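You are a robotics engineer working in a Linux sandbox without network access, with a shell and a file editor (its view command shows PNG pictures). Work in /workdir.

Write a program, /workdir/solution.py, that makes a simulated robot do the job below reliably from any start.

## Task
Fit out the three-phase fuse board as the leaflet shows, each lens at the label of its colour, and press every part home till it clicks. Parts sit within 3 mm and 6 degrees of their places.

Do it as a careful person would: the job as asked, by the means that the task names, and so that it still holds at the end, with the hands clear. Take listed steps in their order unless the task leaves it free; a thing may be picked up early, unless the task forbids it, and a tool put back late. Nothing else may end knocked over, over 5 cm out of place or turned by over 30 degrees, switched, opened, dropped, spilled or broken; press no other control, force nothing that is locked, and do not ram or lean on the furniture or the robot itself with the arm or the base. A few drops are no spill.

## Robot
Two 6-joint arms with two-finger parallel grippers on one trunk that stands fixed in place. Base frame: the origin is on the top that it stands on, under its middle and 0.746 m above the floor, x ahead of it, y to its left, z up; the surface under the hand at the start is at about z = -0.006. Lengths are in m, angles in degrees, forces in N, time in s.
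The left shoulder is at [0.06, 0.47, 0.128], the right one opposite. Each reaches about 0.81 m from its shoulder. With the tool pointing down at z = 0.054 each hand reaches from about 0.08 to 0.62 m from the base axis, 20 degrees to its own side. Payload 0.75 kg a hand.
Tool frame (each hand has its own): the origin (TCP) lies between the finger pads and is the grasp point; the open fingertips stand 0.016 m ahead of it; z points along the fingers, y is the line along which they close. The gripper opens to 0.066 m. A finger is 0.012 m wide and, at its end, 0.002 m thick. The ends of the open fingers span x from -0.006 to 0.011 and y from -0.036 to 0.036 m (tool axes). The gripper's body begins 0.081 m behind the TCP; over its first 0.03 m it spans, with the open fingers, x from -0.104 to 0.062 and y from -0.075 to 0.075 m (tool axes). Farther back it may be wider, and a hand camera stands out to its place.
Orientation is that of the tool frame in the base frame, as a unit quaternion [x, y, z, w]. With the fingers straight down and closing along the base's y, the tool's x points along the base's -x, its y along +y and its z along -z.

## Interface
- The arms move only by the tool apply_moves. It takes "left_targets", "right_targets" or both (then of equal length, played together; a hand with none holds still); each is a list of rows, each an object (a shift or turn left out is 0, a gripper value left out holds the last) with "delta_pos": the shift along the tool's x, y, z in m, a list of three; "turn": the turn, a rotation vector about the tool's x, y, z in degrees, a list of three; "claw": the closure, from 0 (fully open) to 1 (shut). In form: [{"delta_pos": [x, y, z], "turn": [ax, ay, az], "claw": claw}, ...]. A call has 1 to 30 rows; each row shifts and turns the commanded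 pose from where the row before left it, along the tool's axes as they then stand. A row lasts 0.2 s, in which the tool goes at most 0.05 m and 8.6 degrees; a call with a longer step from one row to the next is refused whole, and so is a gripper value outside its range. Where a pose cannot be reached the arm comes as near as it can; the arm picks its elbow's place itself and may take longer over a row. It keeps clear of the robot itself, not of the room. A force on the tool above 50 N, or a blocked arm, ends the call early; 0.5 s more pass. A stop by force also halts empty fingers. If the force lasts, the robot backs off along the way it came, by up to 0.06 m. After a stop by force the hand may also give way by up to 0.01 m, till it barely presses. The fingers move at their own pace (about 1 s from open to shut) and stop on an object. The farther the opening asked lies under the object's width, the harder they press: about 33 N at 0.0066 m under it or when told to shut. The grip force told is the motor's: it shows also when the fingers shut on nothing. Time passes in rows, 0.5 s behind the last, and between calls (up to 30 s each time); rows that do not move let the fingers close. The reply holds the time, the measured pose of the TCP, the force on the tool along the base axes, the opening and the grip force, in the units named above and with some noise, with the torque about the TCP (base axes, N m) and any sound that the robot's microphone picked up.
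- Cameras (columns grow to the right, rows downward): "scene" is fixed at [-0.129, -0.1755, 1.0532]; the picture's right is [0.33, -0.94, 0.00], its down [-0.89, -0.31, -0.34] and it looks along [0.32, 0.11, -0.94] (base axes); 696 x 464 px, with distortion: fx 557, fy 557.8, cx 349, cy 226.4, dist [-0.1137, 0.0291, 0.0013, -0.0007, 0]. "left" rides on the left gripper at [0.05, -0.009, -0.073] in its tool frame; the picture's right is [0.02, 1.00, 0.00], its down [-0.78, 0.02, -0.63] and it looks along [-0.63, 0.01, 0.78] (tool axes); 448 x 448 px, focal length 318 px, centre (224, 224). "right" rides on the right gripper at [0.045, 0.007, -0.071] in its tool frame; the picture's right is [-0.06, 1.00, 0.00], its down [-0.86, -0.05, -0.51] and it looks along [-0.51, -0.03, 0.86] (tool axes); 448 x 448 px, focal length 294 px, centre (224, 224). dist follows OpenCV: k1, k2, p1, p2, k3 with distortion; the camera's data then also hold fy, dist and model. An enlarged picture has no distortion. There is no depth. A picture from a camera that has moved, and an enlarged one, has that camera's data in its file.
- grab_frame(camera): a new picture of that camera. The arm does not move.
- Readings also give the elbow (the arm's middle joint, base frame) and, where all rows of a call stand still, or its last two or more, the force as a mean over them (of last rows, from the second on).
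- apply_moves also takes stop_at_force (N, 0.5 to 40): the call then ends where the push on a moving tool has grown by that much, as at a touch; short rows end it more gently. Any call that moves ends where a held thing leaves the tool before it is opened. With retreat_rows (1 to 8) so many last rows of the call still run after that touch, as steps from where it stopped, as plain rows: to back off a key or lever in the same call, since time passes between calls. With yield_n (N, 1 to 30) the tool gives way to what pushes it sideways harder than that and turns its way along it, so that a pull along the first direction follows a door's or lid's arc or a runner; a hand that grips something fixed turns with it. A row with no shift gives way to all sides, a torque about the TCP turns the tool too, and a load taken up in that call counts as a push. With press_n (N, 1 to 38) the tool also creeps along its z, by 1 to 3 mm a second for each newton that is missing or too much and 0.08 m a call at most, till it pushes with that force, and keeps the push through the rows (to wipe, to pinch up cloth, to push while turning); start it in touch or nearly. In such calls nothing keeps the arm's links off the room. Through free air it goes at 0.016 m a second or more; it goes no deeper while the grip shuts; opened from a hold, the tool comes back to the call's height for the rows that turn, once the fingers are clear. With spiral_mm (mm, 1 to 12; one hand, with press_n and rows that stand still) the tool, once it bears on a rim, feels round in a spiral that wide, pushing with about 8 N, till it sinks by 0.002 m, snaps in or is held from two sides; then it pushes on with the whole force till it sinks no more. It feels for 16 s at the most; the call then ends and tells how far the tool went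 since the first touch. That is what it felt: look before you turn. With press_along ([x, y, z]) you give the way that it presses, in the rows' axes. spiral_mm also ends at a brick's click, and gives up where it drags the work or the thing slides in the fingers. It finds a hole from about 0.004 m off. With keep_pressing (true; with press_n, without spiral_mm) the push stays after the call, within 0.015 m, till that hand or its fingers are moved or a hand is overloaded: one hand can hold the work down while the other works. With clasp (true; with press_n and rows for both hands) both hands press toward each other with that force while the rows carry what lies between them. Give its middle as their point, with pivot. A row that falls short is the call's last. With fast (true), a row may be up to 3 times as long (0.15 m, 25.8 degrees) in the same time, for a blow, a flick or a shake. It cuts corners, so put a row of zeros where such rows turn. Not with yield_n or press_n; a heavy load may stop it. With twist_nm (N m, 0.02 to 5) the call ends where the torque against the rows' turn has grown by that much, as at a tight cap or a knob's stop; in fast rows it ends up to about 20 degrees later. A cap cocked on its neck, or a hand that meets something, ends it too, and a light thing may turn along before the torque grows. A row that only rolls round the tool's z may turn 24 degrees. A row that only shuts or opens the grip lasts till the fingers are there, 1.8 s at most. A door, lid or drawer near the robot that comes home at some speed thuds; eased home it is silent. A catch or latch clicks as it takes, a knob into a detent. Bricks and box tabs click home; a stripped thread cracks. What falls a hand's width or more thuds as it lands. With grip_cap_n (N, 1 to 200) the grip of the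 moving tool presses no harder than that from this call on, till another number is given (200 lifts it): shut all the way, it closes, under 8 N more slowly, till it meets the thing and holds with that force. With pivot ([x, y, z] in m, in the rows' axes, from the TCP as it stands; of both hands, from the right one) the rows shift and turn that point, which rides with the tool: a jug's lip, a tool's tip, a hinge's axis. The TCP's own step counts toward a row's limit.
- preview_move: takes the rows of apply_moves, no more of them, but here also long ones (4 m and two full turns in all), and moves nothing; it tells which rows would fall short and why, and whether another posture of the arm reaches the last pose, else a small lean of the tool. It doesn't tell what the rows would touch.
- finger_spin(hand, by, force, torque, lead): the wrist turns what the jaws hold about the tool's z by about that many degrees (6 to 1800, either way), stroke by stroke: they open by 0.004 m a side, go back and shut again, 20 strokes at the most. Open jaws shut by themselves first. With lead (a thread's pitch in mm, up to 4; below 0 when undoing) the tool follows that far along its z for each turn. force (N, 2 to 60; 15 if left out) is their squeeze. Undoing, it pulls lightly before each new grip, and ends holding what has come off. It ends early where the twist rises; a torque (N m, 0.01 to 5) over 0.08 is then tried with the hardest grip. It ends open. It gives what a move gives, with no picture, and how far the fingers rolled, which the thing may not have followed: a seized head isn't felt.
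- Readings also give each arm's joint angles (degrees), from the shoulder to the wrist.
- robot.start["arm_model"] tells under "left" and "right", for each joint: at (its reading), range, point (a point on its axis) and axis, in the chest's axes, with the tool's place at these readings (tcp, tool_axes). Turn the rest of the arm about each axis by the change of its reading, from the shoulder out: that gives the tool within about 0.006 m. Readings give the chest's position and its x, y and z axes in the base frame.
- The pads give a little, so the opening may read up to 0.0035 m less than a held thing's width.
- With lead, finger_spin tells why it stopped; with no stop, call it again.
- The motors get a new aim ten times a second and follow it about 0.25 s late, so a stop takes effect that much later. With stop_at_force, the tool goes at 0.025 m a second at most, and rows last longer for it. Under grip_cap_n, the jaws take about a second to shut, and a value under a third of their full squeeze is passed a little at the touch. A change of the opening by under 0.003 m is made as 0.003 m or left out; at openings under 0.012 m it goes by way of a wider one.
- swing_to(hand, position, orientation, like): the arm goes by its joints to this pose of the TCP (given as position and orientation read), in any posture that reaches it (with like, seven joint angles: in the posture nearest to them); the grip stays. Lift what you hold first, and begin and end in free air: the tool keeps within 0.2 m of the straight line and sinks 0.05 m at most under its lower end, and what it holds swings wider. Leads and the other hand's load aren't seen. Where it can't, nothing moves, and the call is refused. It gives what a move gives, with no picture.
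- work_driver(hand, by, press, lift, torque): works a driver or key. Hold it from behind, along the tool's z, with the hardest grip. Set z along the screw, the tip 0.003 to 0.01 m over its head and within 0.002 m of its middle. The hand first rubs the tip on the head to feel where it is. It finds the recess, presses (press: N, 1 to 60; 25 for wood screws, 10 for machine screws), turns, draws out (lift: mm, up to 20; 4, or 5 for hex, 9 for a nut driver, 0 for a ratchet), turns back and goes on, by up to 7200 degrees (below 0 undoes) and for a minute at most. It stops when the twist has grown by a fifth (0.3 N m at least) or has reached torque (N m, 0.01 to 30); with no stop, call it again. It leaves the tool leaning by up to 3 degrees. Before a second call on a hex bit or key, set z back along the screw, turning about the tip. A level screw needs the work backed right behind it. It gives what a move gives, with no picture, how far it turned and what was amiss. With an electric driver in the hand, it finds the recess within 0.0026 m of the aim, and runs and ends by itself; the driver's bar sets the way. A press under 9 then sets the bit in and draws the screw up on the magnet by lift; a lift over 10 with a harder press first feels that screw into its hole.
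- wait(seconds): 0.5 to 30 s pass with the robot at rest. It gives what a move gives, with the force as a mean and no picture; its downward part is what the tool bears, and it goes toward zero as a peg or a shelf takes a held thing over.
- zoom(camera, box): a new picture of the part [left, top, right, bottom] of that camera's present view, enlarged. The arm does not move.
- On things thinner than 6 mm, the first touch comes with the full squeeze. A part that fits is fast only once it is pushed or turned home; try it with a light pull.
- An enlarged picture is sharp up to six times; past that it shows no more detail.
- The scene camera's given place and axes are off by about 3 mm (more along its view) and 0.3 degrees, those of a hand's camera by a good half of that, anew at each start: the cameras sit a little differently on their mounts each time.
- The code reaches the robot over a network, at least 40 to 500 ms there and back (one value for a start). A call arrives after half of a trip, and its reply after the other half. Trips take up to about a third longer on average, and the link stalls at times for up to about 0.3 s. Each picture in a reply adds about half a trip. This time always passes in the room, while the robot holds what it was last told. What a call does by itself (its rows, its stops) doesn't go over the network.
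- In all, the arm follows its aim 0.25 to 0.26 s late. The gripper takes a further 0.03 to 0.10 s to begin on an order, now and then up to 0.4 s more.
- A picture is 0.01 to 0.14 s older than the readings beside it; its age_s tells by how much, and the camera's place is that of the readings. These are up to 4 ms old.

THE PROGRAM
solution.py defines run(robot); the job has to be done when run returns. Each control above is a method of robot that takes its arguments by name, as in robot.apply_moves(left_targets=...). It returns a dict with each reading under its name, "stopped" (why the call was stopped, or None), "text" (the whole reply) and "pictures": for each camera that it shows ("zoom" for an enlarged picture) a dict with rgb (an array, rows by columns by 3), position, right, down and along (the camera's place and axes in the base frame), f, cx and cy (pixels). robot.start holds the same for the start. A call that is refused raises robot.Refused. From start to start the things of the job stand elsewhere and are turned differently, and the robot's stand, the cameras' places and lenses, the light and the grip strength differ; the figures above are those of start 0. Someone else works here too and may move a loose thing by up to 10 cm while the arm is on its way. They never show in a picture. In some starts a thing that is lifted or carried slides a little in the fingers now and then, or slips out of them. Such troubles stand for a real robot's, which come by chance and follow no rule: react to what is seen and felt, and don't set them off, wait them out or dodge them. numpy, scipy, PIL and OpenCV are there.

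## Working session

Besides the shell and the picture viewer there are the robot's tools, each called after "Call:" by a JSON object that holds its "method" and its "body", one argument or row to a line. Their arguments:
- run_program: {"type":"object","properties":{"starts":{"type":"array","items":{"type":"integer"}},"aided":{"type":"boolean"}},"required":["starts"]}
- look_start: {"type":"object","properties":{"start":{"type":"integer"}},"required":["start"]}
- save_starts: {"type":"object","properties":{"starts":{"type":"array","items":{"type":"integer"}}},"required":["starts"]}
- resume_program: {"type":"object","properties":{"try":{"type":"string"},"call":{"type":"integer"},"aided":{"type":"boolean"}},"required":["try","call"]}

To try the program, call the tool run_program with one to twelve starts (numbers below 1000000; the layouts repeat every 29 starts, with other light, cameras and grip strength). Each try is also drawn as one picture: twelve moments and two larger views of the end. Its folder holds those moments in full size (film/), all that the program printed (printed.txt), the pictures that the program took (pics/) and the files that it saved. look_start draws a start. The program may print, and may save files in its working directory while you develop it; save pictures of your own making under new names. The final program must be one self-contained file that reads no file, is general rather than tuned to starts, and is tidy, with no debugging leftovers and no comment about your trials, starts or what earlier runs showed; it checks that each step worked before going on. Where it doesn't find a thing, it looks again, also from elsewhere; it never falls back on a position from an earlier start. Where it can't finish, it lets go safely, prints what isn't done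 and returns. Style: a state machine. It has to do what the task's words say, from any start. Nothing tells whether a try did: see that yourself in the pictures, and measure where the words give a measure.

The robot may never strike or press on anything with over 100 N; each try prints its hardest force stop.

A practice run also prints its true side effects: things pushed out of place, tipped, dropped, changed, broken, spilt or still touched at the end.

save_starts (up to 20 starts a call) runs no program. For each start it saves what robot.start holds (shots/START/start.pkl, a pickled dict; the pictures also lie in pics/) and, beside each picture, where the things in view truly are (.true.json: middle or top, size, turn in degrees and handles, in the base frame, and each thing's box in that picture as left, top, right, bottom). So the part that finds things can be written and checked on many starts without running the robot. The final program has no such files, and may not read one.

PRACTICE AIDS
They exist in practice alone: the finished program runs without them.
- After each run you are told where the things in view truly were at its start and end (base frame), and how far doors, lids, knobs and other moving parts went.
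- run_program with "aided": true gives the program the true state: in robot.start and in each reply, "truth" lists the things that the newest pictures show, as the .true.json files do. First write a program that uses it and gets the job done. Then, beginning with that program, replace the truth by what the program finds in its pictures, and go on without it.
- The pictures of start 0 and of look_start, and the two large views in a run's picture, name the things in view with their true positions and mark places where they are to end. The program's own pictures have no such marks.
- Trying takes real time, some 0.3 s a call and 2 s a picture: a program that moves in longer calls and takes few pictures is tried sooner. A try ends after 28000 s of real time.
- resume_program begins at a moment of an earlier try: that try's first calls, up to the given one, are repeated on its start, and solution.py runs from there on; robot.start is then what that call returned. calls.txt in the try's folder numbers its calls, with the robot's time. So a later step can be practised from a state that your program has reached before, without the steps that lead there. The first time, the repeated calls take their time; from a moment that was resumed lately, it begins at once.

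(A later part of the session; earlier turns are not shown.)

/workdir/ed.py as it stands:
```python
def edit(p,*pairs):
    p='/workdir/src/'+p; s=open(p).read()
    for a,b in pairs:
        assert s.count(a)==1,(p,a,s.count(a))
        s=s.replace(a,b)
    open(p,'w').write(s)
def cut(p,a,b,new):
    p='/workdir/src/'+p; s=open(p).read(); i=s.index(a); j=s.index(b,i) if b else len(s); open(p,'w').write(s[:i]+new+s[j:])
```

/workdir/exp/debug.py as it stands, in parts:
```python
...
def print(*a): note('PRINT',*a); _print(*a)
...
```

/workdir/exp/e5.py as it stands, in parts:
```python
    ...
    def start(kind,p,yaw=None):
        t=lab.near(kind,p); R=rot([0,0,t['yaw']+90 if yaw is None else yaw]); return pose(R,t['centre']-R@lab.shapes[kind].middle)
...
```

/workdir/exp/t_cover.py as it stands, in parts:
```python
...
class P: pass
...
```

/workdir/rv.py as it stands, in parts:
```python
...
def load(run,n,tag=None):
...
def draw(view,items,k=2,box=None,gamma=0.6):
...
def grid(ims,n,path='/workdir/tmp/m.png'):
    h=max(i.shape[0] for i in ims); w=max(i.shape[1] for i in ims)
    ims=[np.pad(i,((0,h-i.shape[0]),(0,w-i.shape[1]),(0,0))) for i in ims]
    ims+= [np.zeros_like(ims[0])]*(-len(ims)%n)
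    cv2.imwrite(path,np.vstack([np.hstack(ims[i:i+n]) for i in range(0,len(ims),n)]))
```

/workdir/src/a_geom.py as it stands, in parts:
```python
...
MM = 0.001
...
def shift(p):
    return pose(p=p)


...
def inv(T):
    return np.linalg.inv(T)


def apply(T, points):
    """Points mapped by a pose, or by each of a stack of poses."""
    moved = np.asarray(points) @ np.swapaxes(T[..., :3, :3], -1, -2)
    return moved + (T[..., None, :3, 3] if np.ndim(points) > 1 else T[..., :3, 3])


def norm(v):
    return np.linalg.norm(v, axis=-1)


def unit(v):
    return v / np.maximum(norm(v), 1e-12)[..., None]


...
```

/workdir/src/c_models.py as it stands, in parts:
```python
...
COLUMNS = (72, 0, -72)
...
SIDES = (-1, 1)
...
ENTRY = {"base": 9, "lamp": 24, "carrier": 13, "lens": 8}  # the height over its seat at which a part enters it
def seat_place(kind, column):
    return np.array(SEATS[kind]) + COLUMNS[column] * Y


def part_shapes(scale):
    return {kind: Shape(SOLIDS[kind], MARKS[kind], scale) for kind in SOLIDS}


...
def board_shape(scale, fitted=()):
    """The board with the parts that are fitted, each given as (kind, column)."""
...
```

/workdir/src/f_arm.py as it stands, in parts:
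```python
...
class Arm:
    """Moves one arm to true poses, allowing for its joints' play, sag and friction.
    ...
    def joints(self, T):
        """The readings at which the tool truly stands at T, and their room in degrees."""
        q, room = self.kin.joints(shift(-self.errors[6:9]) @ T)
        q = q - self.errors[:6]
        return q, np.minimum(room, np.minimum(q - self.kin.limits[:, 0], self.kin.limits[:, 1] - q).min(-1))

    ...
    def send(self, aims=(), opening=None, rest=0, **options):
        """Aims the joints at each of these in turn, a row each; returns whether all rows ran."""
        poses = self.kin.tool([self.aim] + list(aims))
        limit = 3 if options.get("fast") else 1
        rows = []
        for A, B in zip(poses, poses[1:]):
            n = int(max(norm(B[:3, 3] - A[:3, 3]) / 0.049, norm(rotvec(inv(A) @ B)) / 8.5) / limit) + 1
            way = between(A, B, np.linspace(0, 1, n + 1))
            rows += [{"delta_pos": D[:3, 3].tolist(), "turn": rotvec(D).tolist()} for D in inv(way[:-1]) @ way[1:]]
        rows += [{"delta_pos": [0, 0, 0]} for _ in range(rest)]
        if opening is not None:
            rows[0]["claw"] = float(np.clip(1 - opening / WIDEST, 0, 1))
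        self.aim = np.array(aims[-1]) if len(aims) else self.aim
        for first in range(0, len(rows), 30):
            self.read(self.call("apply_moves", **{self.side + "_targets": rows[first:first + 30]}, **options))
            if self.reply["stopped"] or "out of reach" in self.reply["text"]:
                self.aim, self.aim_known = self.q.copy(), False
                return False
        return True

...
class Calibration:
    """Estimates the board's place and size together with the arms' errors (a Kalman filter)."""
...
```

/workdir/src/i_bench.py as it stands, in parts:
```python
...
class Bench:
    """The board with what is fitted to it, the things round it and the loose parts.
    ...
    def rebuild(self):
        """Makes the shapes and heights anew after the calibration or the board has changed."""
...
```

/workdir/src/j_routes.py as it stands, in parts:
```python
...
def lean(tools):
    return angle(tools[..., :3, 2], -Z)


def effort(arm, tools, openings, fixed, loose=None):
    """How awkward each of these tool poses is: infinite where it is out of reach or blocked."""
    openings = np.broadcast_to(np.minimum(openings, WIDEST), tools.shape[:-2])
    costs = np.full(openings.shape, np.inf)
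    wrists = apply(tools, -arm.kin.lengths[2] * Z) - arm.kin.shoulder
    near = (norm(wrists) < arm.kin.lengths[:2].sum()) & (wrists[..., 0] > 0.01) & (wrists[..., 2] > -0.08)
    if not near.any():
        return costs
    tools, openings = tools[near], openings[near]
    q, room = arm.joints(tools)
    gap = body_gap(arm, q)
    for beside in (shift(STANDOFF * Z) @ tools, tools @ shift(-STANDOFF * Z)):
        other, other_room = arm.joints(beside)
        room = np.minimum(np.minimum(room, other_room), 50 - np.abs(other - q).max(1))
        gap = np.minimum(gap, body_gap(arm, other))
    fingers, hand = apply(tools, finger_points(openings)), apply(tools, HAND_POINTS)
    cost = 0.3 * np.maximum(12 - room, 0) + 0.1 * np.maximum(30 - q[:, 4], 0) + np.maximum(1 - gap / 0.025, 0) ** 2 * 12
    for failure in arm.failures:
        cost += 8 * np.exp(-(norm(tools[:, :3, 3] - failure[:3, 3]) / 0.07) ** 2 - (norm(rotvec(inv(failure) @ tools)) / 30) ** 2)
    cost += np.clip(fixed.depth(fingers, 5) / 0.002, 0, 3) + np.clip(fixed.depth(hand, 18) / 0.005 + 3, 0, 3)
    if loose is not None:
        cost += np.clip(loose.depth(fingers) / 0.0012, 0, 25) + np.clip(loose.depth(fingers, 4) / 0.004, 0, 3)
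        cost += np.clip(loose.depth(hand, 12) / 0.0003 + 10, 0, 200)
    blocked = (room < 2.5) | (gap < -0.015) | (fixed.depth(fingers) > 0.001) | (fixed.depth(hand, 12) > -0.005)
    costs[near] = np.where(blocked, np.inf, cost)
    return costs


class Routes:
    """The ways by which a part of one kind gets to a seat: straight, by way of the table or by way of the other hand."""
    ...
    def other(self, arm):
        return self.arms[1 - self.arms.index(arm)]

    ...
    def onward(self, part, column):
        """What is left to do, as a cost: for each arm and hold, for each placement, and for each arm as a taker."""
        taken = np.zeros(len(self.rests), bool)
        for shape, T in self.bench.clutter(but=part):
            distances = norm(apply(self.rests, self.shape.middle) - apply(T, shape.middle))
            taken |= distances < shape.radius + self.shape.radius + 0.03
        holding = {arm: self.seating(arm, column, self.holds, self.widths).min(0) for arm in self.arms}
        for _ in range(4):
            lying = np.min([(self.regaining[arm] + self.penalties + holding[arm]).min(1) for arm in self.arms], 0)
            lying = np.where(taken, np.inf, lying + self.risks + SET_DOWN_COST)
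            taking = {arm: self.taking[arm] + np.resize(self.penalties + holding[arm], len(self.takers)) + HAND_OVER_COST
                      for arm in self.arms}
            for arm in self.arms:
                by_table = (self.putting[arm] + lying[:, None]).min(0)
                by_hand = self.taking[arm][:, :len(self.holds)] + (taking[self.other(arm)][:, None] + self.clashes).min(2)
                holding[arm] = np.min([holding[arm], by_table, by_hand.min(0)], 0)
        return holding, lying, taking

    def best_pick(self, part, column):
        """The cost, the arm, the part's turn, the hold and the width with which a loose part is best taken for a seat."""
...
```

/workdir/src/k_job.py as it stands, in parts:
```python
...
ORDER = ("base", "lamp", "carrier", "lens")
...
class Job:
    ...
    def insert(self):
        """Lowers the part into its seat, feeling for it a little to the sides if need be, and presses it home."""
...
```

```bash
cd /workdir && cat src/e_kin.py src/a_geom.py
```

```text
# ---------------------------------------------------------------- kinematics

DOWN = np.diag([-1.0, 1.0, -1.0])
LINK_TO_TOOL = np.array([[0, 0, 1.0], [0, 1, 0], [-1, 0, 0]])


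def about(axis, degrees):
    return rot(np.asarray(degrees, float)[..., None] * axis)


class Kinematics:
    """One arm's six joints (degrees): waist, shoulder, elbow, forearm roll, wrist bend, tool roll."""

    LIVE = [0, 1, 3, 4, 5, 6]

    def __init__(self, model, chest):
        point, axis, at = (np.array(model[key])[self.LIVE] for key in ("point", "axis", "at"))
        upper, fore, hand = point[2] - point[1], point[4] - point[2], model["tcp"] - point[4]
        self.shoulder = point[1] + chest
        self.lengths = norm(np.array([upper, fore, hand]))
        self.sign = np.sign([axis[0, 2], 1, 1, axis[3] @ fore, 1, axis[5] @ hand])
        self.crook = np.degrees(np.arctan2(upper @ np.cross(axis[1], Z), upper[2])) - at[1]
        self.limits = np.array(model["range"])[self.LIVE]

    def chain(self, q):
        """The tool's pose, and a point on each joint's axis and that axis."""
        q = np.asarray(q, float)
        waist = about(Z, q[..., 0])
        upper = waist @ about(Y, q[..., 1] + self.crook - 90)
        fore = waist @ about(Y, q[..., 1] + q[..., 2] - 90) @ about(X, q[..., 3])
        hand = fore @ about(Y, q[..., 4]) @ about(X, q[..., 5])
        elbow = self.shoulder + self.lengths[0] * upper[..., 0]
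        wrist = elbow + self.lengths[1] * fore[..., 0]
        shoulder = np.broadcast_to(self.shoulder, elbow.shape)
        points = np.stack([shoulder, shoulder, elbow, wrist, wrist, wrist], -2)
        axes = np.stack([waist[..., 2], waist[..., 1], waist[..., 1], fore[..., 0], fore[..., 1], hand[..., 0]], -2)
        return pose(hand @ LINK_TO_TOOL, wrist + self.lengths[2] * hand[..., 0]), points, axes

    def tool(self, q):
        return self.chain(q)[0]

    def jacobian(self, q):
        T, points, axes = self.chain(q)
        return np.c_[np.cross(axes, T[:3, 3] - points), axes].T

    def gravity(self, q):
        """The torques (N m) with which the arm's weight pulls on its joints."""
        T, points, axes = self.chain(q)
        elbow, wrist = points[..., 2, :], points[..., 3, :]
        weights = ((7.8, 0.3 * self.shoulder + 0.7 * elbow, 2), (7.2, 0.37 * elbow + 0.63 * wrist, 3),
                   (9.0, apply(T, np.array([-0.004, 0, -0.11])), 6))
        return sum(-weight * np.cross(axes, place[..., None, :] - points)[..., 2] * (np.arange(6) < joints)
                   for weight, place, joints in weights)

    def joints(self, T):
        """Joint angles for tool poses, and how many degrees they keep from any limit or dead point."""
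        upper, fore, hand = self.lengths
        wrist = T[..., :3, 3] - hand * T[..., :3, 2] - self.shoulder
        span = norm(wrist)
        lift = np.degrees(np.arccos(np.clip((upper ** 2 + span ** 2 - fore ** 2) / (2 * upper * span), -1, 1)))
        bend = np.degrees(np.arccos(np.clip((span ** 2 - upper ** 2 - fore ** 2) / (2 * upper * fore), -1, 1)))
        waist = np.degrees(np.arctan2(wrist[..., 1], wrist[..., 0]))
        shoulder, elbow = angle(wrist, Z) - lift - self.crook, bend + self.crook
        forearm = about(Z, waist) @ about(Y, shoulder + elbow - 90)
        M = np.swapaxes(forearm, -1, -2) @ T[..., :3, :3] @ LINK_TO_TOOL.T
        q = np.stack([waist, shoulder, elbow,
                      np.degrees(np.arctan2(M[..., 1, 0], -M[..., 2, 0])),
                      np.degrees(np.arccos(np.clip(M[..., 0, 0], -1, 1))),
                      np.degrees(np.arctan2(M[..., 0, 1], M[..., 0, 2]))], -1)
        room = np.minimum(q - self.limits[:, 0], self.limits[:, 1] - q).min(-1)
        return q, np.minimum(room, np.minimum(bend - 18, q[..., 4] - 5))

    def as_read(self, q):
        """The seven joint angles as the robot names them."""
        return np.insert(q * self.sign, 2, 0).tolist()
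"""Fits out the three-phase fuse board: bases, lamp bodies, carriers, lenses."""
import itertools

import cv2
import numpy as np
from scipy.spatial import ConvexHull
from scipy.spatial.transform import Rotation

MM = 0.001
X, Y, Z = np.eye(3)


# ---------------------------------------------------------------- poses

def rot(vector):
    """Rotation matrix (or matrices) of a rotation vector in degrees."""
    vector = np.array(vector, float)
    return Rotation.from_rotvec(vector.reshape(-1, 3), degrees=True).as_matrix().reshape(vector.shape + (3,))


def rotvec(T):
    """Rotation vector in degrees of a pose or a rotation matrix."""
    return Rotation.from_matrix(T[..., :3, :3]).as_rotvec(degrees=True)


def pose(R=np.eye(3), p=(0, 0, 0)):
    R, p = np.asarray(R, float), np.asarray(p, float)
    T = np.zeros(np.broadcast_shapes(R.shape[:-2], p.shape[:-1]) + (4, 4))
    T[..., :3, :3], T[..., :3, 3], T[..., 3, 3] = R, p, 1
    return T


def shift(p):
    return pose(p=p)


def turn(vector):
    return pose(rot(vector))


def inv(T):
    return np.linalg.inv(T)


def apply(T, points):
    """Points mapped by a pose, or by each of a stack of poses."""
    moved = np.asarray(points) @ np.swapaxes(T[..., :3, :3], -1, -2)
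    return moved + (T[..., None, :3, 3] if np.ndim(points) > 1 else T[..., :3, 3])


def norm(v):
    return np.linalg.norm(v, axis=-1)


def unit(v):
    return v / np.maximum(norm(v), 1e-12)[..., None]


def angle(a, b):
    return np.degrees(np.arccos(np.clip(np.sum(unit(a) * unit(b), -1), -1, 1)))


def skew(v):
    return np.cross(np.eye(3), v)


def between(A, B, fractions):
    """Poses on the straight way from A to B."""
    f = np.asarray(fractions, float)[:, None]
    return pose(A[:3, :3] @ rot(f * rotvec(inv(A) @ B)), A[:3, 3] + f * (B[:3, 3] - A[:3, 3]))


def difference(A, B):
    """Shift (m) and turn (rad) about its own origin that bring pose B to pose A."""
    return np.r_[A[:3, 3] - B[:3, 3], np.radians(rotvec(A[:3, :3] @ B[:3, :3].T))]


def nudged(T, step):
    """The pose T after a shift and turn as difference() gives them."""
    return pose(rot(np.degrees(step[3:])) @ T[:3, :3], T[:3, 3] + step[:3])


def aligning(a, b):
    """The least rotation that turns direction a into direction b."""
    axis = np.cross(a, b)
    if norm(axis) < 1e-9:
        axis = np.cross(a, [0.3, 0.5, 0.8])
    return rot(unit(axis) * angle(a, b))


def certainty(metres, degrees):
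    """Information matrix of a pose that is known that well."""
    sigma = np.r_[np.broadcast_to(metres, 3), np.radians(np.broadcast_to(degrees, 3))]
    return np.diag(sigma ** -2.0)
```

```bash
cd /workdir && cat > exp/t_mem.py <<'EOF'
import sys,time,tracemalloc,resource; sys.path.insert(0,'/workdir'); sys.path.insert(0,'/workdir/exp')
from t_cover import *
for st,B,s in [x for x in boards if x[0] in ('17','3')]:
    r=P(); r.start=pickle.load(open(f'/workdir/shots/{st}/start.pkl','rb'))
    arms=[Arm(r,'left'),Arm(r,'right')]; b=Bench(arms,Calibration(arms,B,s)); b.leaflet={k:shift([0.155,0.22*k,0]) for k in SIDES}; b.rebuild()
    for kind in ORDER:
        tracemalloc.start(); t=time.process_time()
        ro=Routes(kind,b,arms); m1=tracemalloc.get_traced_memory()[1]/1e6; t1=time.process_time()-t; tracemalloc.reset_peak(); t=time.process_time()
        p=P(); p.kind=kind; p.T=ro.rests[0]; c=ro.best_pick(p,0); m2=tracemalloc.get_traced_memory()[1]/1e6; t2=time.process_time()-t
        print(st,kind,len(ro.holds),len(ro.rests),f'init {m1:.0f} MB {t1:.1f}s  pick {m2:.0f} MB {t2:.2f}s',c[0]); tracemalloc.stop()
print(resource.getrusage(resource.RUSAGE_SELF).ru_maxrss/1e3)
EOF
python3 exp/t_mem.py
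```

```text
17 base 139 900 init 829 MB 9.7s  pick 196 MB 0.29s 14.55269301885068
17 lamp 35 481 init 1047 MB 10.1s  pick 29 MB 0.07s 6.277146816447255
17 carrier 92 1440 init 639 MB 7.4s  pick 90 MB 0.19s 10.197881164228468
17 lens 33 43 init 252 MB 2.2s  pick 26 MB 0.06s 6.610999519486173
3 base 139 936 init 788 MB 10.1s  pick 196 MB 0.29s 14.501009844231064
3 lamp 35 533 init 1076 MB 10.9s  pick 29 MB 0.06s 8.0
3 carrier 92 1632 init 653 MB 7.5s  pick 90 MB 0.19s 10.843950617283948
3 lens 33 42 init 252 MB 2.0s  pick 26 MB 0.06s 8.0
1273.32
```

```bash
cd /workdir && cat > tmp/e1.py <<'EOF'
from ed import *
edit('j_routes.py',
('''    if not near.any():
        return costs
    tools, openings = tools[near], openings[near]
    q, room = arm.joints(tools)
''','''    chosen = np.argwhere(near)
    for first in range(0, len(chosen), 1000):
        batch = tuple(chosen[first:first + 1000].T)
        costs[batch] = awkwardness(arm, tools[batch], openings[batch], fixed, loose)
    return costs


def awkwardness(arm, tools, openings, fixed, loose):
    """Weighs how near the joints come to their limits and the hand to things, at these poses and on the way there."""
    q, room = arm.joints(tools)
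'''),
('''    costs[near] = np.where(blocked, np.inf, cost)
    return costs
''','''    return np.where(blocked, np.inf, cost)
'''),
('''                by_hand = self.taking[arm][:, :len(self.holds)] + (taking[self.other(arm)][:, None] + self.clashes).min(2)
                holding[arm] = np.min([holding[arm], by_table, by_hand.min(0)], 0)
''','''                by_hand = [(giving + (taking[self.other(arm)] + clash).min(1)).min()
                           for giving, clash in zip(self.taking[arm].T, self.clashes)]
                holding[arm] = np.min([holding[arm], by_table, by_hand], 0)
'''))
EOF
PYTHONPATH=. python3 tmp/e1.py && python3 exp/t_mem.py; sed -n 70,84p runs/016_start49/log.txt | cut -c1-160; sed -n 515,600p runs/016_start49/log.txt | grep -v -E "^  (push|board|hold|recognise)" | sed -E 's/apply_moves//; s/out of reach, approached as far as the arm can//' | cut -c1-170
```

```text
17 base 139 900 init 60 MB 9.4s  pick 19 MB 0.17s 14.55269301885068
17 lamp 35 481 init 84 MB 10.1s  pick 12 MB 0.06s 6.277146816447255
17 carrier 92 1440 init 59 MB 7.3s  pick 14 MB 0.12s 10.197881164228468
17 lens 33 43 init 24 MB 2.4s  pick 11 MB 0.06s 6.610999519486173
3 base 139 936 init 62 MB 10.1s  pick 19 MB 0.17s 14.501009844231064
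3 lamp 35 533 init 93 MB 11.2s  pick 12 MB 0.06s 8.0
3 carrier 92 1632 init 67 MB 8.2s  pick 15 MB 0.11s 10.843950617283948
3 lens 33 42 init 24 MB 2.4s  pick 11 MB 0.06s 8.0
232.4
75 t133 STATE route
  hold 1 [-0.5 0.2 -1.5] [0.16 0.27 0.13] -0.4
  route inf 15.1 39.0
76 t133 STATE set_down
  set down [0.12 -0.05 0.01] 42.0 49.5
  [ 77 apply_moves ['stopped in row 6 (left hand): the held thing left the tool; the commanded pose is now the measured one']
  PRINT set_down: the left arm was stopped on its way
77 t136 STATE recover
81 t141 STATE choose
  choose base 1 13.3 left [0.45 0.06 0.02] tilt 29.7 y(0,11)p32 lean 15.2
81 t141 STATE approach
  refit 1 251.4 1 [-1.3 -1.3 0.0] [0.13 0.43 -0.04] 3.49
83 t148 STATE grasp
  pre [-0.4 0.3 -19.8]
  at [-0.9 -1.7 2.8] [0.66 -0.35 0.13] [-5.3 7.4 1.7]
  verify lens True 1 [-0.61 0.17 0.84]
480 t672 STATE choose
  choose lens 1 4 right [0.22 -0.49 0.02] tilt 1.99 y(0,11)p0 lean 1.99
480 t672 STATE approach
  refit 1 63.4 1 [-1.8 1.2 -6.5] [0.07 -0.58 0.05] 0.14
482 t677 STATE choose
  choose lens 1 11.3 right [0.22 -0.49 0.01] tilt 1.41 y(0,11)p0 lean 1.41
482 t677 STATE approach
  refit 1 65.7 1 [0.59 0.18 -0.16] [-0.2 -2.0 0.0] 0.2
484 t679 STATE grasp
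  [ 486  ["right hand : row 3 (row 3: the arm would meet the robot's body; short by 0.005 m and 0.0 degrees)"]
  PRINT grasp: the right arm was stopped
486 t682 STATE recover
490 t687 STATE choose
  choose lens 1 19.7 right [0.22 -0.49 0.01] tilt 0.83 y(0,7)p10 lean 9.22
490 t687 STATE approach
  refit 1 67.8 1 [-1.2 -0.5 0.1] [-0.4 1.3 -0.0] 0.71
492 t691 STATE grasp
  [ 493  ["right hand : row 1 (row 1: the arm would meet the robot's body; short by 0.005 m and 0.0 degrees)"]
  PRINT grasp: the right arm was stopped
493 t692 STATE recover
497 t697 STATE choose
  choose lens 1 19.1 right [0.22 -0.49 0.01] tilt 1.19 y(0,11)p0 lean 1.19
497 t697 STATE approach
  refit 1 66.0 1 [1.2 0.4 0.2] [-0.4 -1.6 0.1] 0
499 t701 STATE grasp
  [ 500  ["right hand : row 1 (row 1: the arm would meet the robot's body; short by 0.006 m and 1.0 degrees)"]
  PRINT grasp: the right arm was stopped
500 t702 STATE recover
504 t708 STATE choose
  choose lens 1 20.8 right [0.22 -0.49 0.01] tilt 1.66 y(0,7)p20 lean 20.8
504 t708 STATE approach
  refit 1 63.7 1 [0.9 1.1 -0.1] [0.45 -0.41 0.09] 0.35
506 t711 STATE grasp
  pre [-0.1 0.9 -20.3]
  at [1.1 -0.6 -2.2] [0.41 -0.09 -0.18] [1.6 2.1 14.8]
  closed 30.7 31.4
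511 t718 STATE route
  route 1.93 8.39 47.8
512 t718 STATE align
  hover right [56 24 80 -21 73 -104] lean 19.7
  miss 2.1 kin [0.3 -1.5 14.0] seen [0.8 -1.9 14.3] [-0.24 0.08 -0.15]
  miss 1.59 kin [0.7 -0.5 13.1] seen [1.3 -0.9 12.8] [0.02 -0.12 0.25]
522 t728 STATE insert
  peck 0 0 [0.2 0.6 8.9] 7.7
534 t740 STATE verify
  verify lens False 1 [0.2 -0.1 2.1]
535 t740 STATE press
  [ 545  ['heard: snap']
548 t756 STATE verify
  verify lens True 1 [0.8 0.2 1.2]
549 t756 STATE choose
  choose lens 2 0 right [0.32 -0.26 0.02] tilt 0.73 y(0,6)p0 lean 0.73
549 t756 STATE approach
  refit 1 65.5 1 [-1.9 5.1 0.1] [1.8 0.9 0.4] 0.47
551 t760 STATE grasp
  pre [0.1 1.0 -20.2]
  at [0.1 0.7 1.3] [0.00 -0.06 0.03] [-0.2 -1.0 2.6]
  closed 30.5 31.4
556 t767 STATE route
  route 0.01 8 47.8
557 t767 STATE align
  hover right [42 19 86 -1 76 -5] lean 0.96
```

```bash
cd /workdir && cat > exp/t_bias.py <<'EOF'
import sys; sys.path.insert(0,'/workdir')
from rv import *
import re
KIND={'porcelain fuse base':'base','panel lamp body':'lamp','porcelain fuse carrier':'carrier','lamp lens':'lens'}
out={k:[] for k in ORDER}
for d in sorted(sum([glob.glob(f'/workdir/runs/{r}_start*') for r in sys.argv[1:]],[])):
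    if not os.path.exists(d+'/log.pkl'): continue
    L=pickle.load(open(d+'/log.pkl','rb'))
    b=[t for t in L['start']['truth'] if t['name']=='three-phase fuse board'][0]; s=b['size'][0]/0.24
    final={}
    for _,_,r in L['log']:
        pass
    n=0
    for v in L['views']:
        if v['tag']!='board' or len(v['items'])<2: continue
        B,P=v['items'][:2]; kind=ORDER[len(v['fitted'])//3] if len(v['fitted'])<12 else None
        if not kind: continue
        sc=v['cal'][4]; rel=apply(inv(B),P[:3,3]); col=np.argmin(np.abs(np.array(COLUMNS)*sc*MM-rel[1])); rel=rel-seat_place(kind,col)*sc*MM
        if not 0.002<rel[2]-ENTRY[kind]*sc*MM<0.012: continue
        tr=[t for t in L['log'][v['n']-1][2].get('truth',[]) if KIND.get(t['name'])==kind]
        if not tr: continue
        t=min(tr,key=lambda t:norm(np.array(t['centre'])-P[:3,3]))
        if norm(np.array(t['centre'])-P[:3,3])>0.03: continue
        if n==0 and d.endswith('40'): print(t)
        n+=1
        # true final place of this part: last sighting near
        later=[u for _,_,r in L['log'][v['n']:] for u in r.get('truth',[]) if KIND.get(u['name'])==kind and norm(np.array(u['centre'])[:2]-t['centre'][:2])<0.008]
        if not later: continue
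        f=min(later[::-1],key=lambda u:round(u['centre'][2],3))
        mid=part_shapes(sc)[kind].middle
        seen=apply(P,mid)-apply(B,seat_place(kind,col)*sc*MM+mid)
        e=(seen-(np.array(t['centre'])-f['centre']))/MM
        ahead=unit(np.cross(v['tool'][:3,1],Z)); endways=abs((inv(P)@v['tool'])[0,1])>0.7 and kind=='carrier'
        out[kind].append((e@ahead,e@np.cross(Z,ahead),e[2],lean(v['tool'])*np.sign(v['tool'][:3,2]@ahead),endways,int(d.split('start')[1]),v['n']))
for k,v in out.items():
    v=np.array(v); print(k,len(v),'mean',v[:,:3].mean(0),'med',np.median(v[:,:3],0),'sd',v[:,:3].std(0))
    for lo,hi in((-60,-25),(-25,-5),(-5,5),(5,25),(25,60)):
        m=(v[:,3]>lo)&(v[:,3]<=hi)&(v[:,4]==0)
        if m.sum()>2: print('   ',lo,hi,m.sum(),v[m,:3].mean(0),v[m,:3].std(0))
pickle.dump(out,open('/workdir/tmp/bias.pkl','wb'))
EOF
python3 exp/t_bias.py 015 016
```

```text
{'name': 'porcelain fuse base', 'centre': [0.33, -0.178, 0.071], 'size': [0.034, 0.073, 0.031], 'yaw': 96.0, 'tilt': 2, 'foot_top_z': [0.054, 0.088]}
base 98 mean [-0.06 -0.26  0.38] med [-0.08 -0.12  0.35] sd [0.63 0.83 0.46]
    -60 -25 4 [0.81 0.1  0.58] [0.87 0.51 0.49]
    -25 -5 11 [ 0.28 -0.5   0.62] [0.53 0.79 0.42]
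    -5 5 77 [-0.15 -0.25  0.31] [0.59 0.86 0.45]
    5 25 6 [-0.16 -0.26  0.7 ] [0.43 0.62 0.37]
lamp 74 mean [-0.47  0.19  0.87] med [-0.49  0.1   1.17] sd [0.75 0.55 0.94]
    -60 -25 7 [ 0.23  0.2  -1.43] [0.7  0.47 0.55]
    -25 -5 13 [-0.47  0.2   0.81] [0.57 0.73 0.8 ]
    -5 5 54 [-0.57  0.18  1.18] [0.74 0.5  0.48]
carrier 94 mean [-0.35  0.08  0.57] med [-0.33  0.1   0.61] sd [0.77 0.59 0.74]
    -25 -5 3 [0.68 0.16 0.77] [0.51 0.16 0.52]
    -5 5 72 [-0.33  0.09  0.64] [0.63 0.59 0.66]
    5 25 7 [-0.77 -0.04  0.48] [0.45 0.5  0.55]
lens 90 mean [-0.89  0.05  1.71] med [-0.97  0.04  1.72] sd [0.58 0.52 0.7 ]
    -60 -25 3 [0.26 0.28 1.87] [0.27 0.   0.46]
    -25 -5 22 [-0.61  0.12  2.16] [0.62 0.48 0.76]
    -5 5 60 [-1.01  0.01  1.55] [0.48 0.55 0.62]
    5 25 5 [-1.41  0.1   1.6 ] [0.29 0.46 0.43]
```

```bash
cd /workdir && python3 - <<'EOF'
import pickle,numpy as np
np.set_printoptions(precision=1,suppress=True,linewidth=200)
o=pickle.load(open('tmp/bias.pkl','rb'))
for k in('base','carrier'):
    v=np.array(o[k]); m=np.hypot(v[:,0]-np.median(v[:,0]),v[:,1])>1.4
    print(k,' | '.join(f"{r[5]:.0f}:{r[6]:.0f} {r[0]:.1f},{r[1]:.1f}{'E' if r[4] else ''}" for r in v[m]))
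EOF
sed -n 135,212p runs/016_start45/log.txt | grep -E "hold|board|miss|peck|push 8|snap|verify|choose" | cut -c1-110 | head -40
```

```text
base 10:98 -0.8,-1.4 | 10:133 0.5,1.4 | 11:154 0.0,-1.6 | 13:71 1.2,0.8 | 3:82 -0.6,-1.8 | 5:195 1.9,-0.3 | 40:189 -0.2,-1.5 | 43:165 -0.0,-1.7 | 45:102 -1.1,-1.2 | 45:142 0.3,-2.4 | 45:151 -0.3,-2.9 | 45:160 0.1,-2.4 | 45:169 -0.5,-2.2 | 45:204 0.0,-1.5 | 47:99 -0.4,-1.7 | 47:136 1.6,0.7 | 47:165 1.3,0.7
carrier 1:264 -1.9,0.7E | 1:289 -3.6,-1.4E | 11:361 1.2,0.3 | 5:412 -1.2,-1.4 | 5:420 -0.6,-1.4 | 5:438 -1.1,-1.4 | 5:525 1.7,0.5E | 42:329 0.4,1.2 | 47:390 1.0,1.3 | 48:275 1.1,0.0E | 49:442 -1.9,-0.3
  hold 0.71 [0.0 -0.5 4.3] [-0.98 -0.19 -0.09] 0.57
  board 0.97 1389.0 [0.90 0.05 -0.59] [0.21 0.42 0.02]
  hold 0.7 [0.0 -0.5 4.3] [-0.99 -0.12 -0.07] 0.57
  board 0.97 1297.1 [0.66 0.53 -0.61] [0.10 0.39 -0.01]
  miss 0.38 kin [0.0 -0.0 13.8] seen [0.0 -0.3 13.6] [0.07 0.14 -0.15]
  peck 0 0 [0.1 0.5 10.1] 8.28
  push 8 [-3.2 -5.0 11.3] [0.6 -0.0 8.5] [0.07 -0.11 0.18]
  hold 0.71 [0.0 -0.4 4.3] [-0.94 0.01 -0.03] 0.57
  board 0.96 1269.2 [0.88 0.44 -0.77] [0.09 0.43 -0.01]
  peck 1.5 0 [-1.3 -0.2 10.2] 8.28
  push 8 [-4.8 -5.1 8.1] [2.0 0.4 8.9] [0.16 -0.25 0.14]
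  hold 0.72 [0.0 -0.4 4.4] [-0.89 0.11 0.02] 0.57
  board 0.96 1263.6 [0.67 0.65 -0.79] [0.03 0.46 -0.01]
  peck -1.5 0 [-0.8 -0.4 10.2] 8.28
  push 8 [-1.4 -1.8 11.5] [-1.7 0.3 8.5] [0.17 -0.06 0.21]
  hold 0.73 [0.0 -0.3 4.4] [-0.88 0.12 0.02] 0.57
  board 0.98 1241.4 [0.77 0.43 -0.77] [-0.01 0.46 0.01]
  hold 0.74 [0.0 -0.4 4.4] [-0.93 0.14 -0.07] 0.57
  hold 0.7 [0.0 -0.5 4.3] [-0.94 0.10 0.17] 0.57
  board 0.95 795.9 [-0.67 0.49 -0.20] [0.20 -0.11 0.03]
  hold 0.73 [-0.0 -0.4 4.3] [-0.92 0.03 -0.04] 0.57
  board 0.89 404.7 [-0.55 0.53 -0.17] [0.23 -0.15 0.06]
  miss 1.33 kin [0.7 0.8 12.8] seen [0.4 1.1 12.6] [0.44 -0.33 0.29]
  peck 0 0 [0.8 0.2 9.3] 8.28
  push 8 [-4.6 -4.5 9.1] [0.2 -0.5 8.2] [-0.01 -0.00 -0.01]
  hold 0.74 [-0.0 -0.4 4.4] [-0.91 -0.15 -0.02] 0.57
  board 0.91 398.6 [-0.78 0.68 -0.04] [0.25 -0.17 0.05]
  peck 1.5 0 [-0.1 1.0 10.4] 8.28
  push 8 [-1.9 -1.0 12.8] [1.3 -0.1 8.3] [-0.12 0.13 -0.14]
  hold 0.75 [-0.0 -0.3 4.4] [-0.90 -0.34 -0.08] 0.57
  board 0.89 378.4 [-0.53 0.48 -0.08] [0.26 -0.17 0.04]
  peck -1.5 0 [0.1 0.2 10.2] 8.28
  push 8 [-2.6 -2.3 11.4] [-1.4 -0.5 8.2] [-0.24 0.07 0.05]
  hold 0.76 [-0.1 -0.3 4.4] [-0.89 -0.59 -0.08] 0.57
  board 0.9 374.4 [-0.57 0.58 -0.31] [0.27 -0.19 0.05]
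  peck 0 1.2 [0.4 0.4 10.2] 8.28
  push 8 [-0.4 1.1 10.9] [-0.4 -0.2 8.4] [-0.27 0.12 -0.07]
  hold 0.78 [-0.1 -0.3 4.5] [-0.91 -0.80 -0.13] 0.57
  board 0.89 375.6 [-0.62 0.63 -0.11] [0.28 -0.20 0.04]
  peck 0 -1.2 [0.2 0.6 9.7] 8.28
```

```bash
cd /workdir && sed -n 122,135p runs/016_start45/log.txt | cut -c1-120; ls runs/016_start45 | grep -E "v01(2[5-9]|3|4[0-2])" | tr '\n' ' '; python3 - <<'EOF'
from rv import *
ims=[]
for run,n in (('016_45',142),('016_43',165),('016_47',99)):
    v,r=load(run,n,'board'); sh=part_shapes(r['cal'][4])['base']
    ims.append(draw(v,[(sh,r['items'][1]),(board_shape(r['cal'][4],r['fitted']),r['items'][0])],k=1.2,gamma=0.8))
grid(ims,3)
EOF
```

```text
  down [1.1 -1.2 -1.2] [0.7 -4.9 8.3]
127 t203 STATE choose
  choose base 1 0.83 right [0.16 -0.02 0.01] tilt 29.0 y(0,12)p0 lean 29.0
127 t203 STATE approach
  refit 0.98 210.1 1 [-4.2 3.1 0.2] [-0.1 0.5 -1.5] 0.24
130 t213 STATE grasp
  pre [-0.0 -0.8 -21.5]
  at [0.04 -0.42 -0.77] [-0.21 0.07 0.04] [1.0 16.7 -1.8]
  closed 32.6 33.1
135 t221 STATE route
  hold 0.67 [-0.0 -0.5 4.3] [-0.95 -0.21 -0.15] 0.57
  route 0 9.61 50.8
136 t221 STATE align
  hover right [52 11 98 0 74 58] lean 0.93
v0130_refit.jpg v0136_hold.jpg v0138_board.jpg v0142_board.jpg 
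```

View /workdir/tmp/m.png

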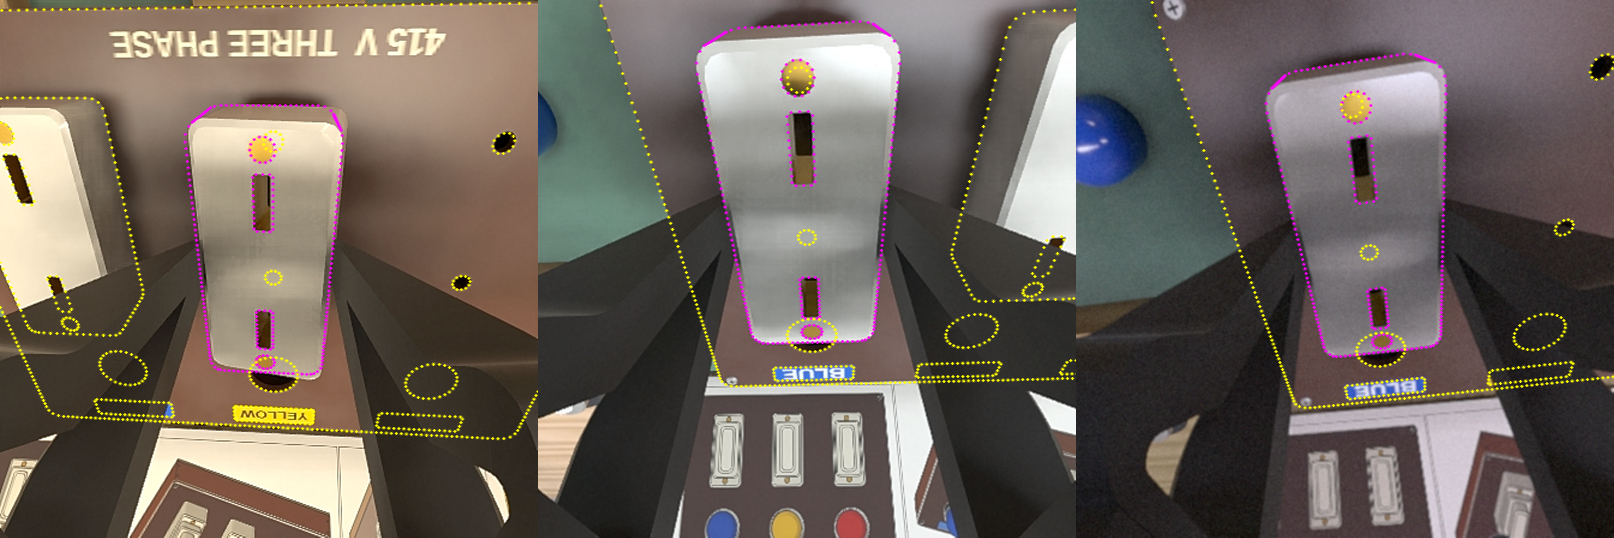

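```bash
cd /workdir && sed -n 95,211p src/d_view.py; sed -n 1,75p src/h_parts.py
```

```text
        if not self.count:
            return
        steps = np.arange(-int(reach) - 3, int(reach) + 4)
        line = self.pixels[:, None] + steps[None, :, None] * self.across[:, None]
        aside = (unit(self.along) * np.clip(norm(self.along) / 3, 1, 3)[:, None])[:, None]
        profile = sum(sample(view.rgb, line + k * aside) for k in (-1, 0, 1)) / 3
        change = profile[:, 2:] - profile[:, :-2]
        lighter = change.mean(2)
        step = np.sqrt(lighter ** 2 + 2 * np.sum((change - lighter[..., None]) ** 2, 2))
        before, peak, after = step[:, :-2], step[:, 1:-1], step[:, 2:]
        self.offset = steps[2:-2] + np.clip(
            0.5 * (after - before) / np.maximum(2 * peak - before - after, 1e-6), -0.5, 0.5)
        contrast = peak / (profile[:, 2:-2].mean(2) + 40)
        strength = np.where((peak >= before) & (peak > after), np.clip((contrast - 0.025) / 0.12, 0, 1), 0)
        strength *= np.sqrt(peak / np.maximum(cv2.dilate(peak, np.ones((1, 7), np.uint8)), 1e-6))
        paler = profile[:, 3:-1].min(2) > profile[:, 1:-3].min(2)
        wrong = np.where(paler, self.pale[:, None], self.dark[:, None])
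        self.strength = strength * np.where(wrong, 0.4, 1)

    def match(self, T, spread):
        """For each sample: the way to its likeliest edge in pixels, and how much that counts."""
        moved = np.sum((self.view.project(apply(T, self.points)) - self.pixels) * self.across, 1)
        miss = self.offset - moved[:, None]
        likely = self.strength / (1 + (miss / spread) ** 2) ** 2
        best = np.arange(self.count), likely.argmax(1)
        return miss[best], likely[best]

    def slopes(self, T):
        """How the samples move across their edges as the shape shifts and turns."""
        world = apply(T, self.points)
        axes = self.view.T[:3, :3]
        local = (world - self.view.T[:3, 3]) @ axes
        depth = local[:, 2:]
        pull = np.c_[self.across, -np.sum(self.across * local[:, :2] / depth, 1)] * self.view.f / depth @ axes.T
        return np.c_[pull, np.cross(world - T[:3, 3], pull)]


class Fit:
    """A shape's pose as refined on the edges in some pictures.

    T is the pose, information what the pictures tell of it, support the share of the outline
    that lies on edges and seen the outline's length in pixels.
    """

    def __init__(self, shape, T, views, prior, reaches=(10, 5, 3), covered=None, expected=None):
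        expected = T if expected is None else expected
        covered = covered or [view.covered for view in views]
        self.support, self.seen, self.information = 0.0, 0.0, np.zeros((6, 6))
        for reach in reaches:
            found = [Edges(shape, T, view, mask, reach) for view, mask in zip(views, covered)]
            found = [edges for edges in found if edges.count]
            for spread in np.geomspace(reach, max(reach / 2.5, 1.0), 4):
                self.information, pull = np.zeros((6, 6)), prior @ difference(expected, T)
                for edges in found:
                    miss, likely = edges.match(T, spread)
                    slopes = edges.slopes(T)
                    weighted = slopes.T * (likely * edges.length / (6 * spread ** 2))
                    self.information += weighted @ slopes
                    pull += weighted @ miss
                T = nudged(T, np.linalg.solve(self.information + prior, pull))
        self.T = T
        self.seen = sum(edges.length.sum() for edges in found)
        self.share = max((edges.share for edges in found), default=0)
        if found:
            self.support = sum(edges.length @ np.minimum(1, 2 * edges.match(T, 2.0)[1]) for edges in found) / self.seen


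BEARINGS = 16


def edge_maps(rgb, k):
    """For each bearing, where the picture (made k times as large) gets darker that way."""
    rgb = np.sqrt(cv2.resize(rgb, None, fx=k, fy=k, interpolation=cv2.INTER_AREA) + 10)
    gx, gy = (cv2.Sobel(rgb, cv2.CV_32F, *order, scale=0.125) for order in ((1, 0), (0, 1)))
    strongest = (gx ** 2 + gy ** 2).argmax(2)[..., None]
    pale = rgb.min(2)
    gx, gy = (np.take_along_axis(g, strongest, 2)[..., 0] for g in (gx, gy))
    sense = np.where(gx * cv2.Sobel(pale, cv2.CV_32F, 1, 0) + gy * cv2.Sobel(pale, cv2.CV_32F, 0, 1) > 0, -1, 1)
    size = np.hypot(gx, gy) + 1e-6
    crest = (size / cv2.dilate(size, np.ones((3, 3), np.uint8))) ** 2
    weight = np.clip((size - 0.06) / 0.25, 0, 1) * crest
    maps = []
    for a in np.arange(BEARINGS) * 2 * np.pi / BEARINGS:
        match = (weight * np.maximum(sense * (gx * np.cos(a) + gy * np.sin(a)) / size, 0) ** 6).astype(np.float32)
        maps.append(cv2.blur(grown(match, 1), (3, 3)))
    return np.array(maps)


def bearing(across):
    return np.round(np.arctan2(across[..., 1], across[..., 0]) * BEARINGS / 2 / np.pi).astype(int) % BEARINGS


def coarse_poses(shape, T, view, covered, shift_px, turn_deg, zoom=0.0, count=3):
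    """Poses near T, shifted, turned and scaled in the picture, at which the outline meets most edges."""
    edges = Edges(shape, T, view, covered, 0)
    if edges.count < 10:
        return [T]
    k = min(1.0, 16 / shift_px)
    maps = edge_maps(view.rgb, k)
    maps = np.maximum(maps, np.roll(maps, BEARINGS // 2, 0))
    reach, pad = int(shift_px * k), 80
    windows = np.lib.stride_tricks.sliding_window_view(
        np.pad(maps, ((0, 0), (pad, pad), (pad, pad))), (2 * reach + 1,) * 2, (1, 2))
    middle = edges.pixels.mean(0)
    arms = (edges.pixels - middle) @ [1, 1j]
    step = 3 / (k * np.abs(arms).max())
    turns, sizes = (step * np.arange(-n, n + 1) for n in np.round(np.array([np.radians(turn_deg), zoom]) / step))
    found = []
    for a, size in itertools.product(turns, np.exp(sizes)):
        spots = (arms * size * np.exp(1j * a) + middle @ [1, 1j] + 0.5 + 0.5j) * k + (pad - reach) * (1 + 1j)
        score = np.tensordot(edges.length, windows[bearing(edges.across), spots.imag.astype(int), spots.real.astype(int)], 1)
        v, u = np.unravel_index(score.argmax(), score.shape)
        found.append((score[v, u], a, size, (u - reach) / k, (v - reach) / k))
    eye, ray = view.T[:3, 3], view.rays(middle)
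    distance = norm(apply(T, edges.points) - eye).mean()
    return [pose(aligning(ray, view.rays(middle + (u, v))) @ rot(np.degrees(a) * ray), eye)
            @ shift(ray * distance * (1 / size - 1) - eye) @ T for _, a, size, u, v in sorted(found)[::-1][:count]]


# ---------------------------------------------------------------- recognising parts

def lying(tilts, step=10, turns=360):
    """Rotations of a part that is tipped about its x by these angles and then turned every way."""
    return [rot(yaw * Z) @ rot(tilt * X) for tilt in tilts for yaw in range(0, turns, step)]


RESTS = {"base": lying((0, 180), turns=180) + lying((28, 90)) + [R @ rot(90 * Y) for R in lying((0,), 15)],
         "carrier": lying((0, 180), turns=180) + lying((43, 92, 112)),
         "lamp": lying((0,), turns=1) + lying((25,), 45) + lying((70, 135), 15),
         "lens": lying((0, 180), turns=1) + lying((30, 150), 45) + lying((100,), 30)}
LEVEL_RESTS = {"base": (0, 29, 90, 180), "carrier": (0, 43, 111, 180), "lamp": (0, 70, 135), "lens": (0, 180)}
ROUND = ("lamp", "lens")
COLOURS = ("red", "yellow", "blue")


def tints(rgb):
    """Red and blue against green, and brightness, on a logarithmic scale."""
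    return np.log(rgb + 12) @ np.array([[1, 0, 1 / 3], [-1, -1, 1 / 3], [0, 1, 1 / 3]], np.float32)


def colourfulness(tint):
    """How red, how yellow and how blue a tint is."""
    red, blue = tint[..., 0], tint[..., 1]
    return np.stack([red + np.minimum(blue, 0) / 2, -blue - np.maximum(red - 0.3, 0), (blue - red) * 0.8], -1)


def strangeness(view, grounds, reach):
    """From 0 to 1 for each pixel: how unlike it is to the grounds (masks) within reach pixels of it."""
    tint = tints(cv2.GaussianBlur(view.rgb, (0, 0), 1.0))
    nearest = np.full(view.covered.shape, np.inf, np.float32)
    for mask in grounds:
        samples = tint[(mask > 0) & (view.covered == 0)][::5]
        if len(samples) < 20:
            continue
        mean, weight = np.median(samples, 0), np.diag(np.array([0.05, 0.07, 0.4]) ** -2)
        for _ in range(3):
            distances = np.sum((samples - mean) @ weight * (samples - mean), 1)
            usual = samples[distances <= max(7, np.median(distances))]
            mean, weight = usual.mean(0), inv(np.cov(usual.T) + np.diag([0.015, 0.02, 0.1]) ** 2)
        distances = np.sqrt(np.sum((tint - mean) @ weight * (tint - mean), -1))
        nearest = np.where(cv2.distanceTransform(1 - mask, cv2.DIST_L2, 3) < reach, np.minimum(nearest, distances), nearest)
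    return np.where(np.isfinite(nearest) & (view.covered == 0), np.clip((nearest - 2.5) / 1.5, 0, 1), 0).astype(np.float32)


def surface(shape, T, view):
    """Pixels that show a shape, the material at each, and for how many pixels each stands."""
    v, u = np.nonzero(grown(view.silhouette(shape, T), -2) > view.covered)
    every = len(u) // 600 + 1
    pixels = np.c_[u, v][::every]
    eye = apply(inv(T), view.T[:3, 3])
    entries = shape.hits(eye, eye + view.rays(pixels) @ T[:3, :3])
    return pixels, np.array(shape.materials)[entries.argmin(0)], every


class Sighting(Fit):
    """A part as fitted in one picture.

    score (0 to 1) tells how well its edges and colours agree, evidence how much of the picture it explains.
    """

    def __init__(self, kind, shape, T, view, prior, expected=None):
        size = view.magnification(apply(T, shape.middle))
        super().__init__(shape, T, [view], prior, (max(6, 3.3 * size), max(4, 1.7 * size), 3), expected=expected)
        self.kind, self.colour, self.score, self.evidence = kind, None, 0.0, 0.0
        pixels, materials, every = surface(shape, self.T, view)
        body = ~np.isin(materials, (BRASS, STEEL))
        if body.sum() < 30:
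            return
        tint = tints(view.rgb[pixels[:, 1], pixels[:, 0]])
        usual, vivid = np.median(tint[body], 0), colourfulness(tint)
        if kind == "lens":
            self.colour = int(colourfulness(usual).argmax())
```

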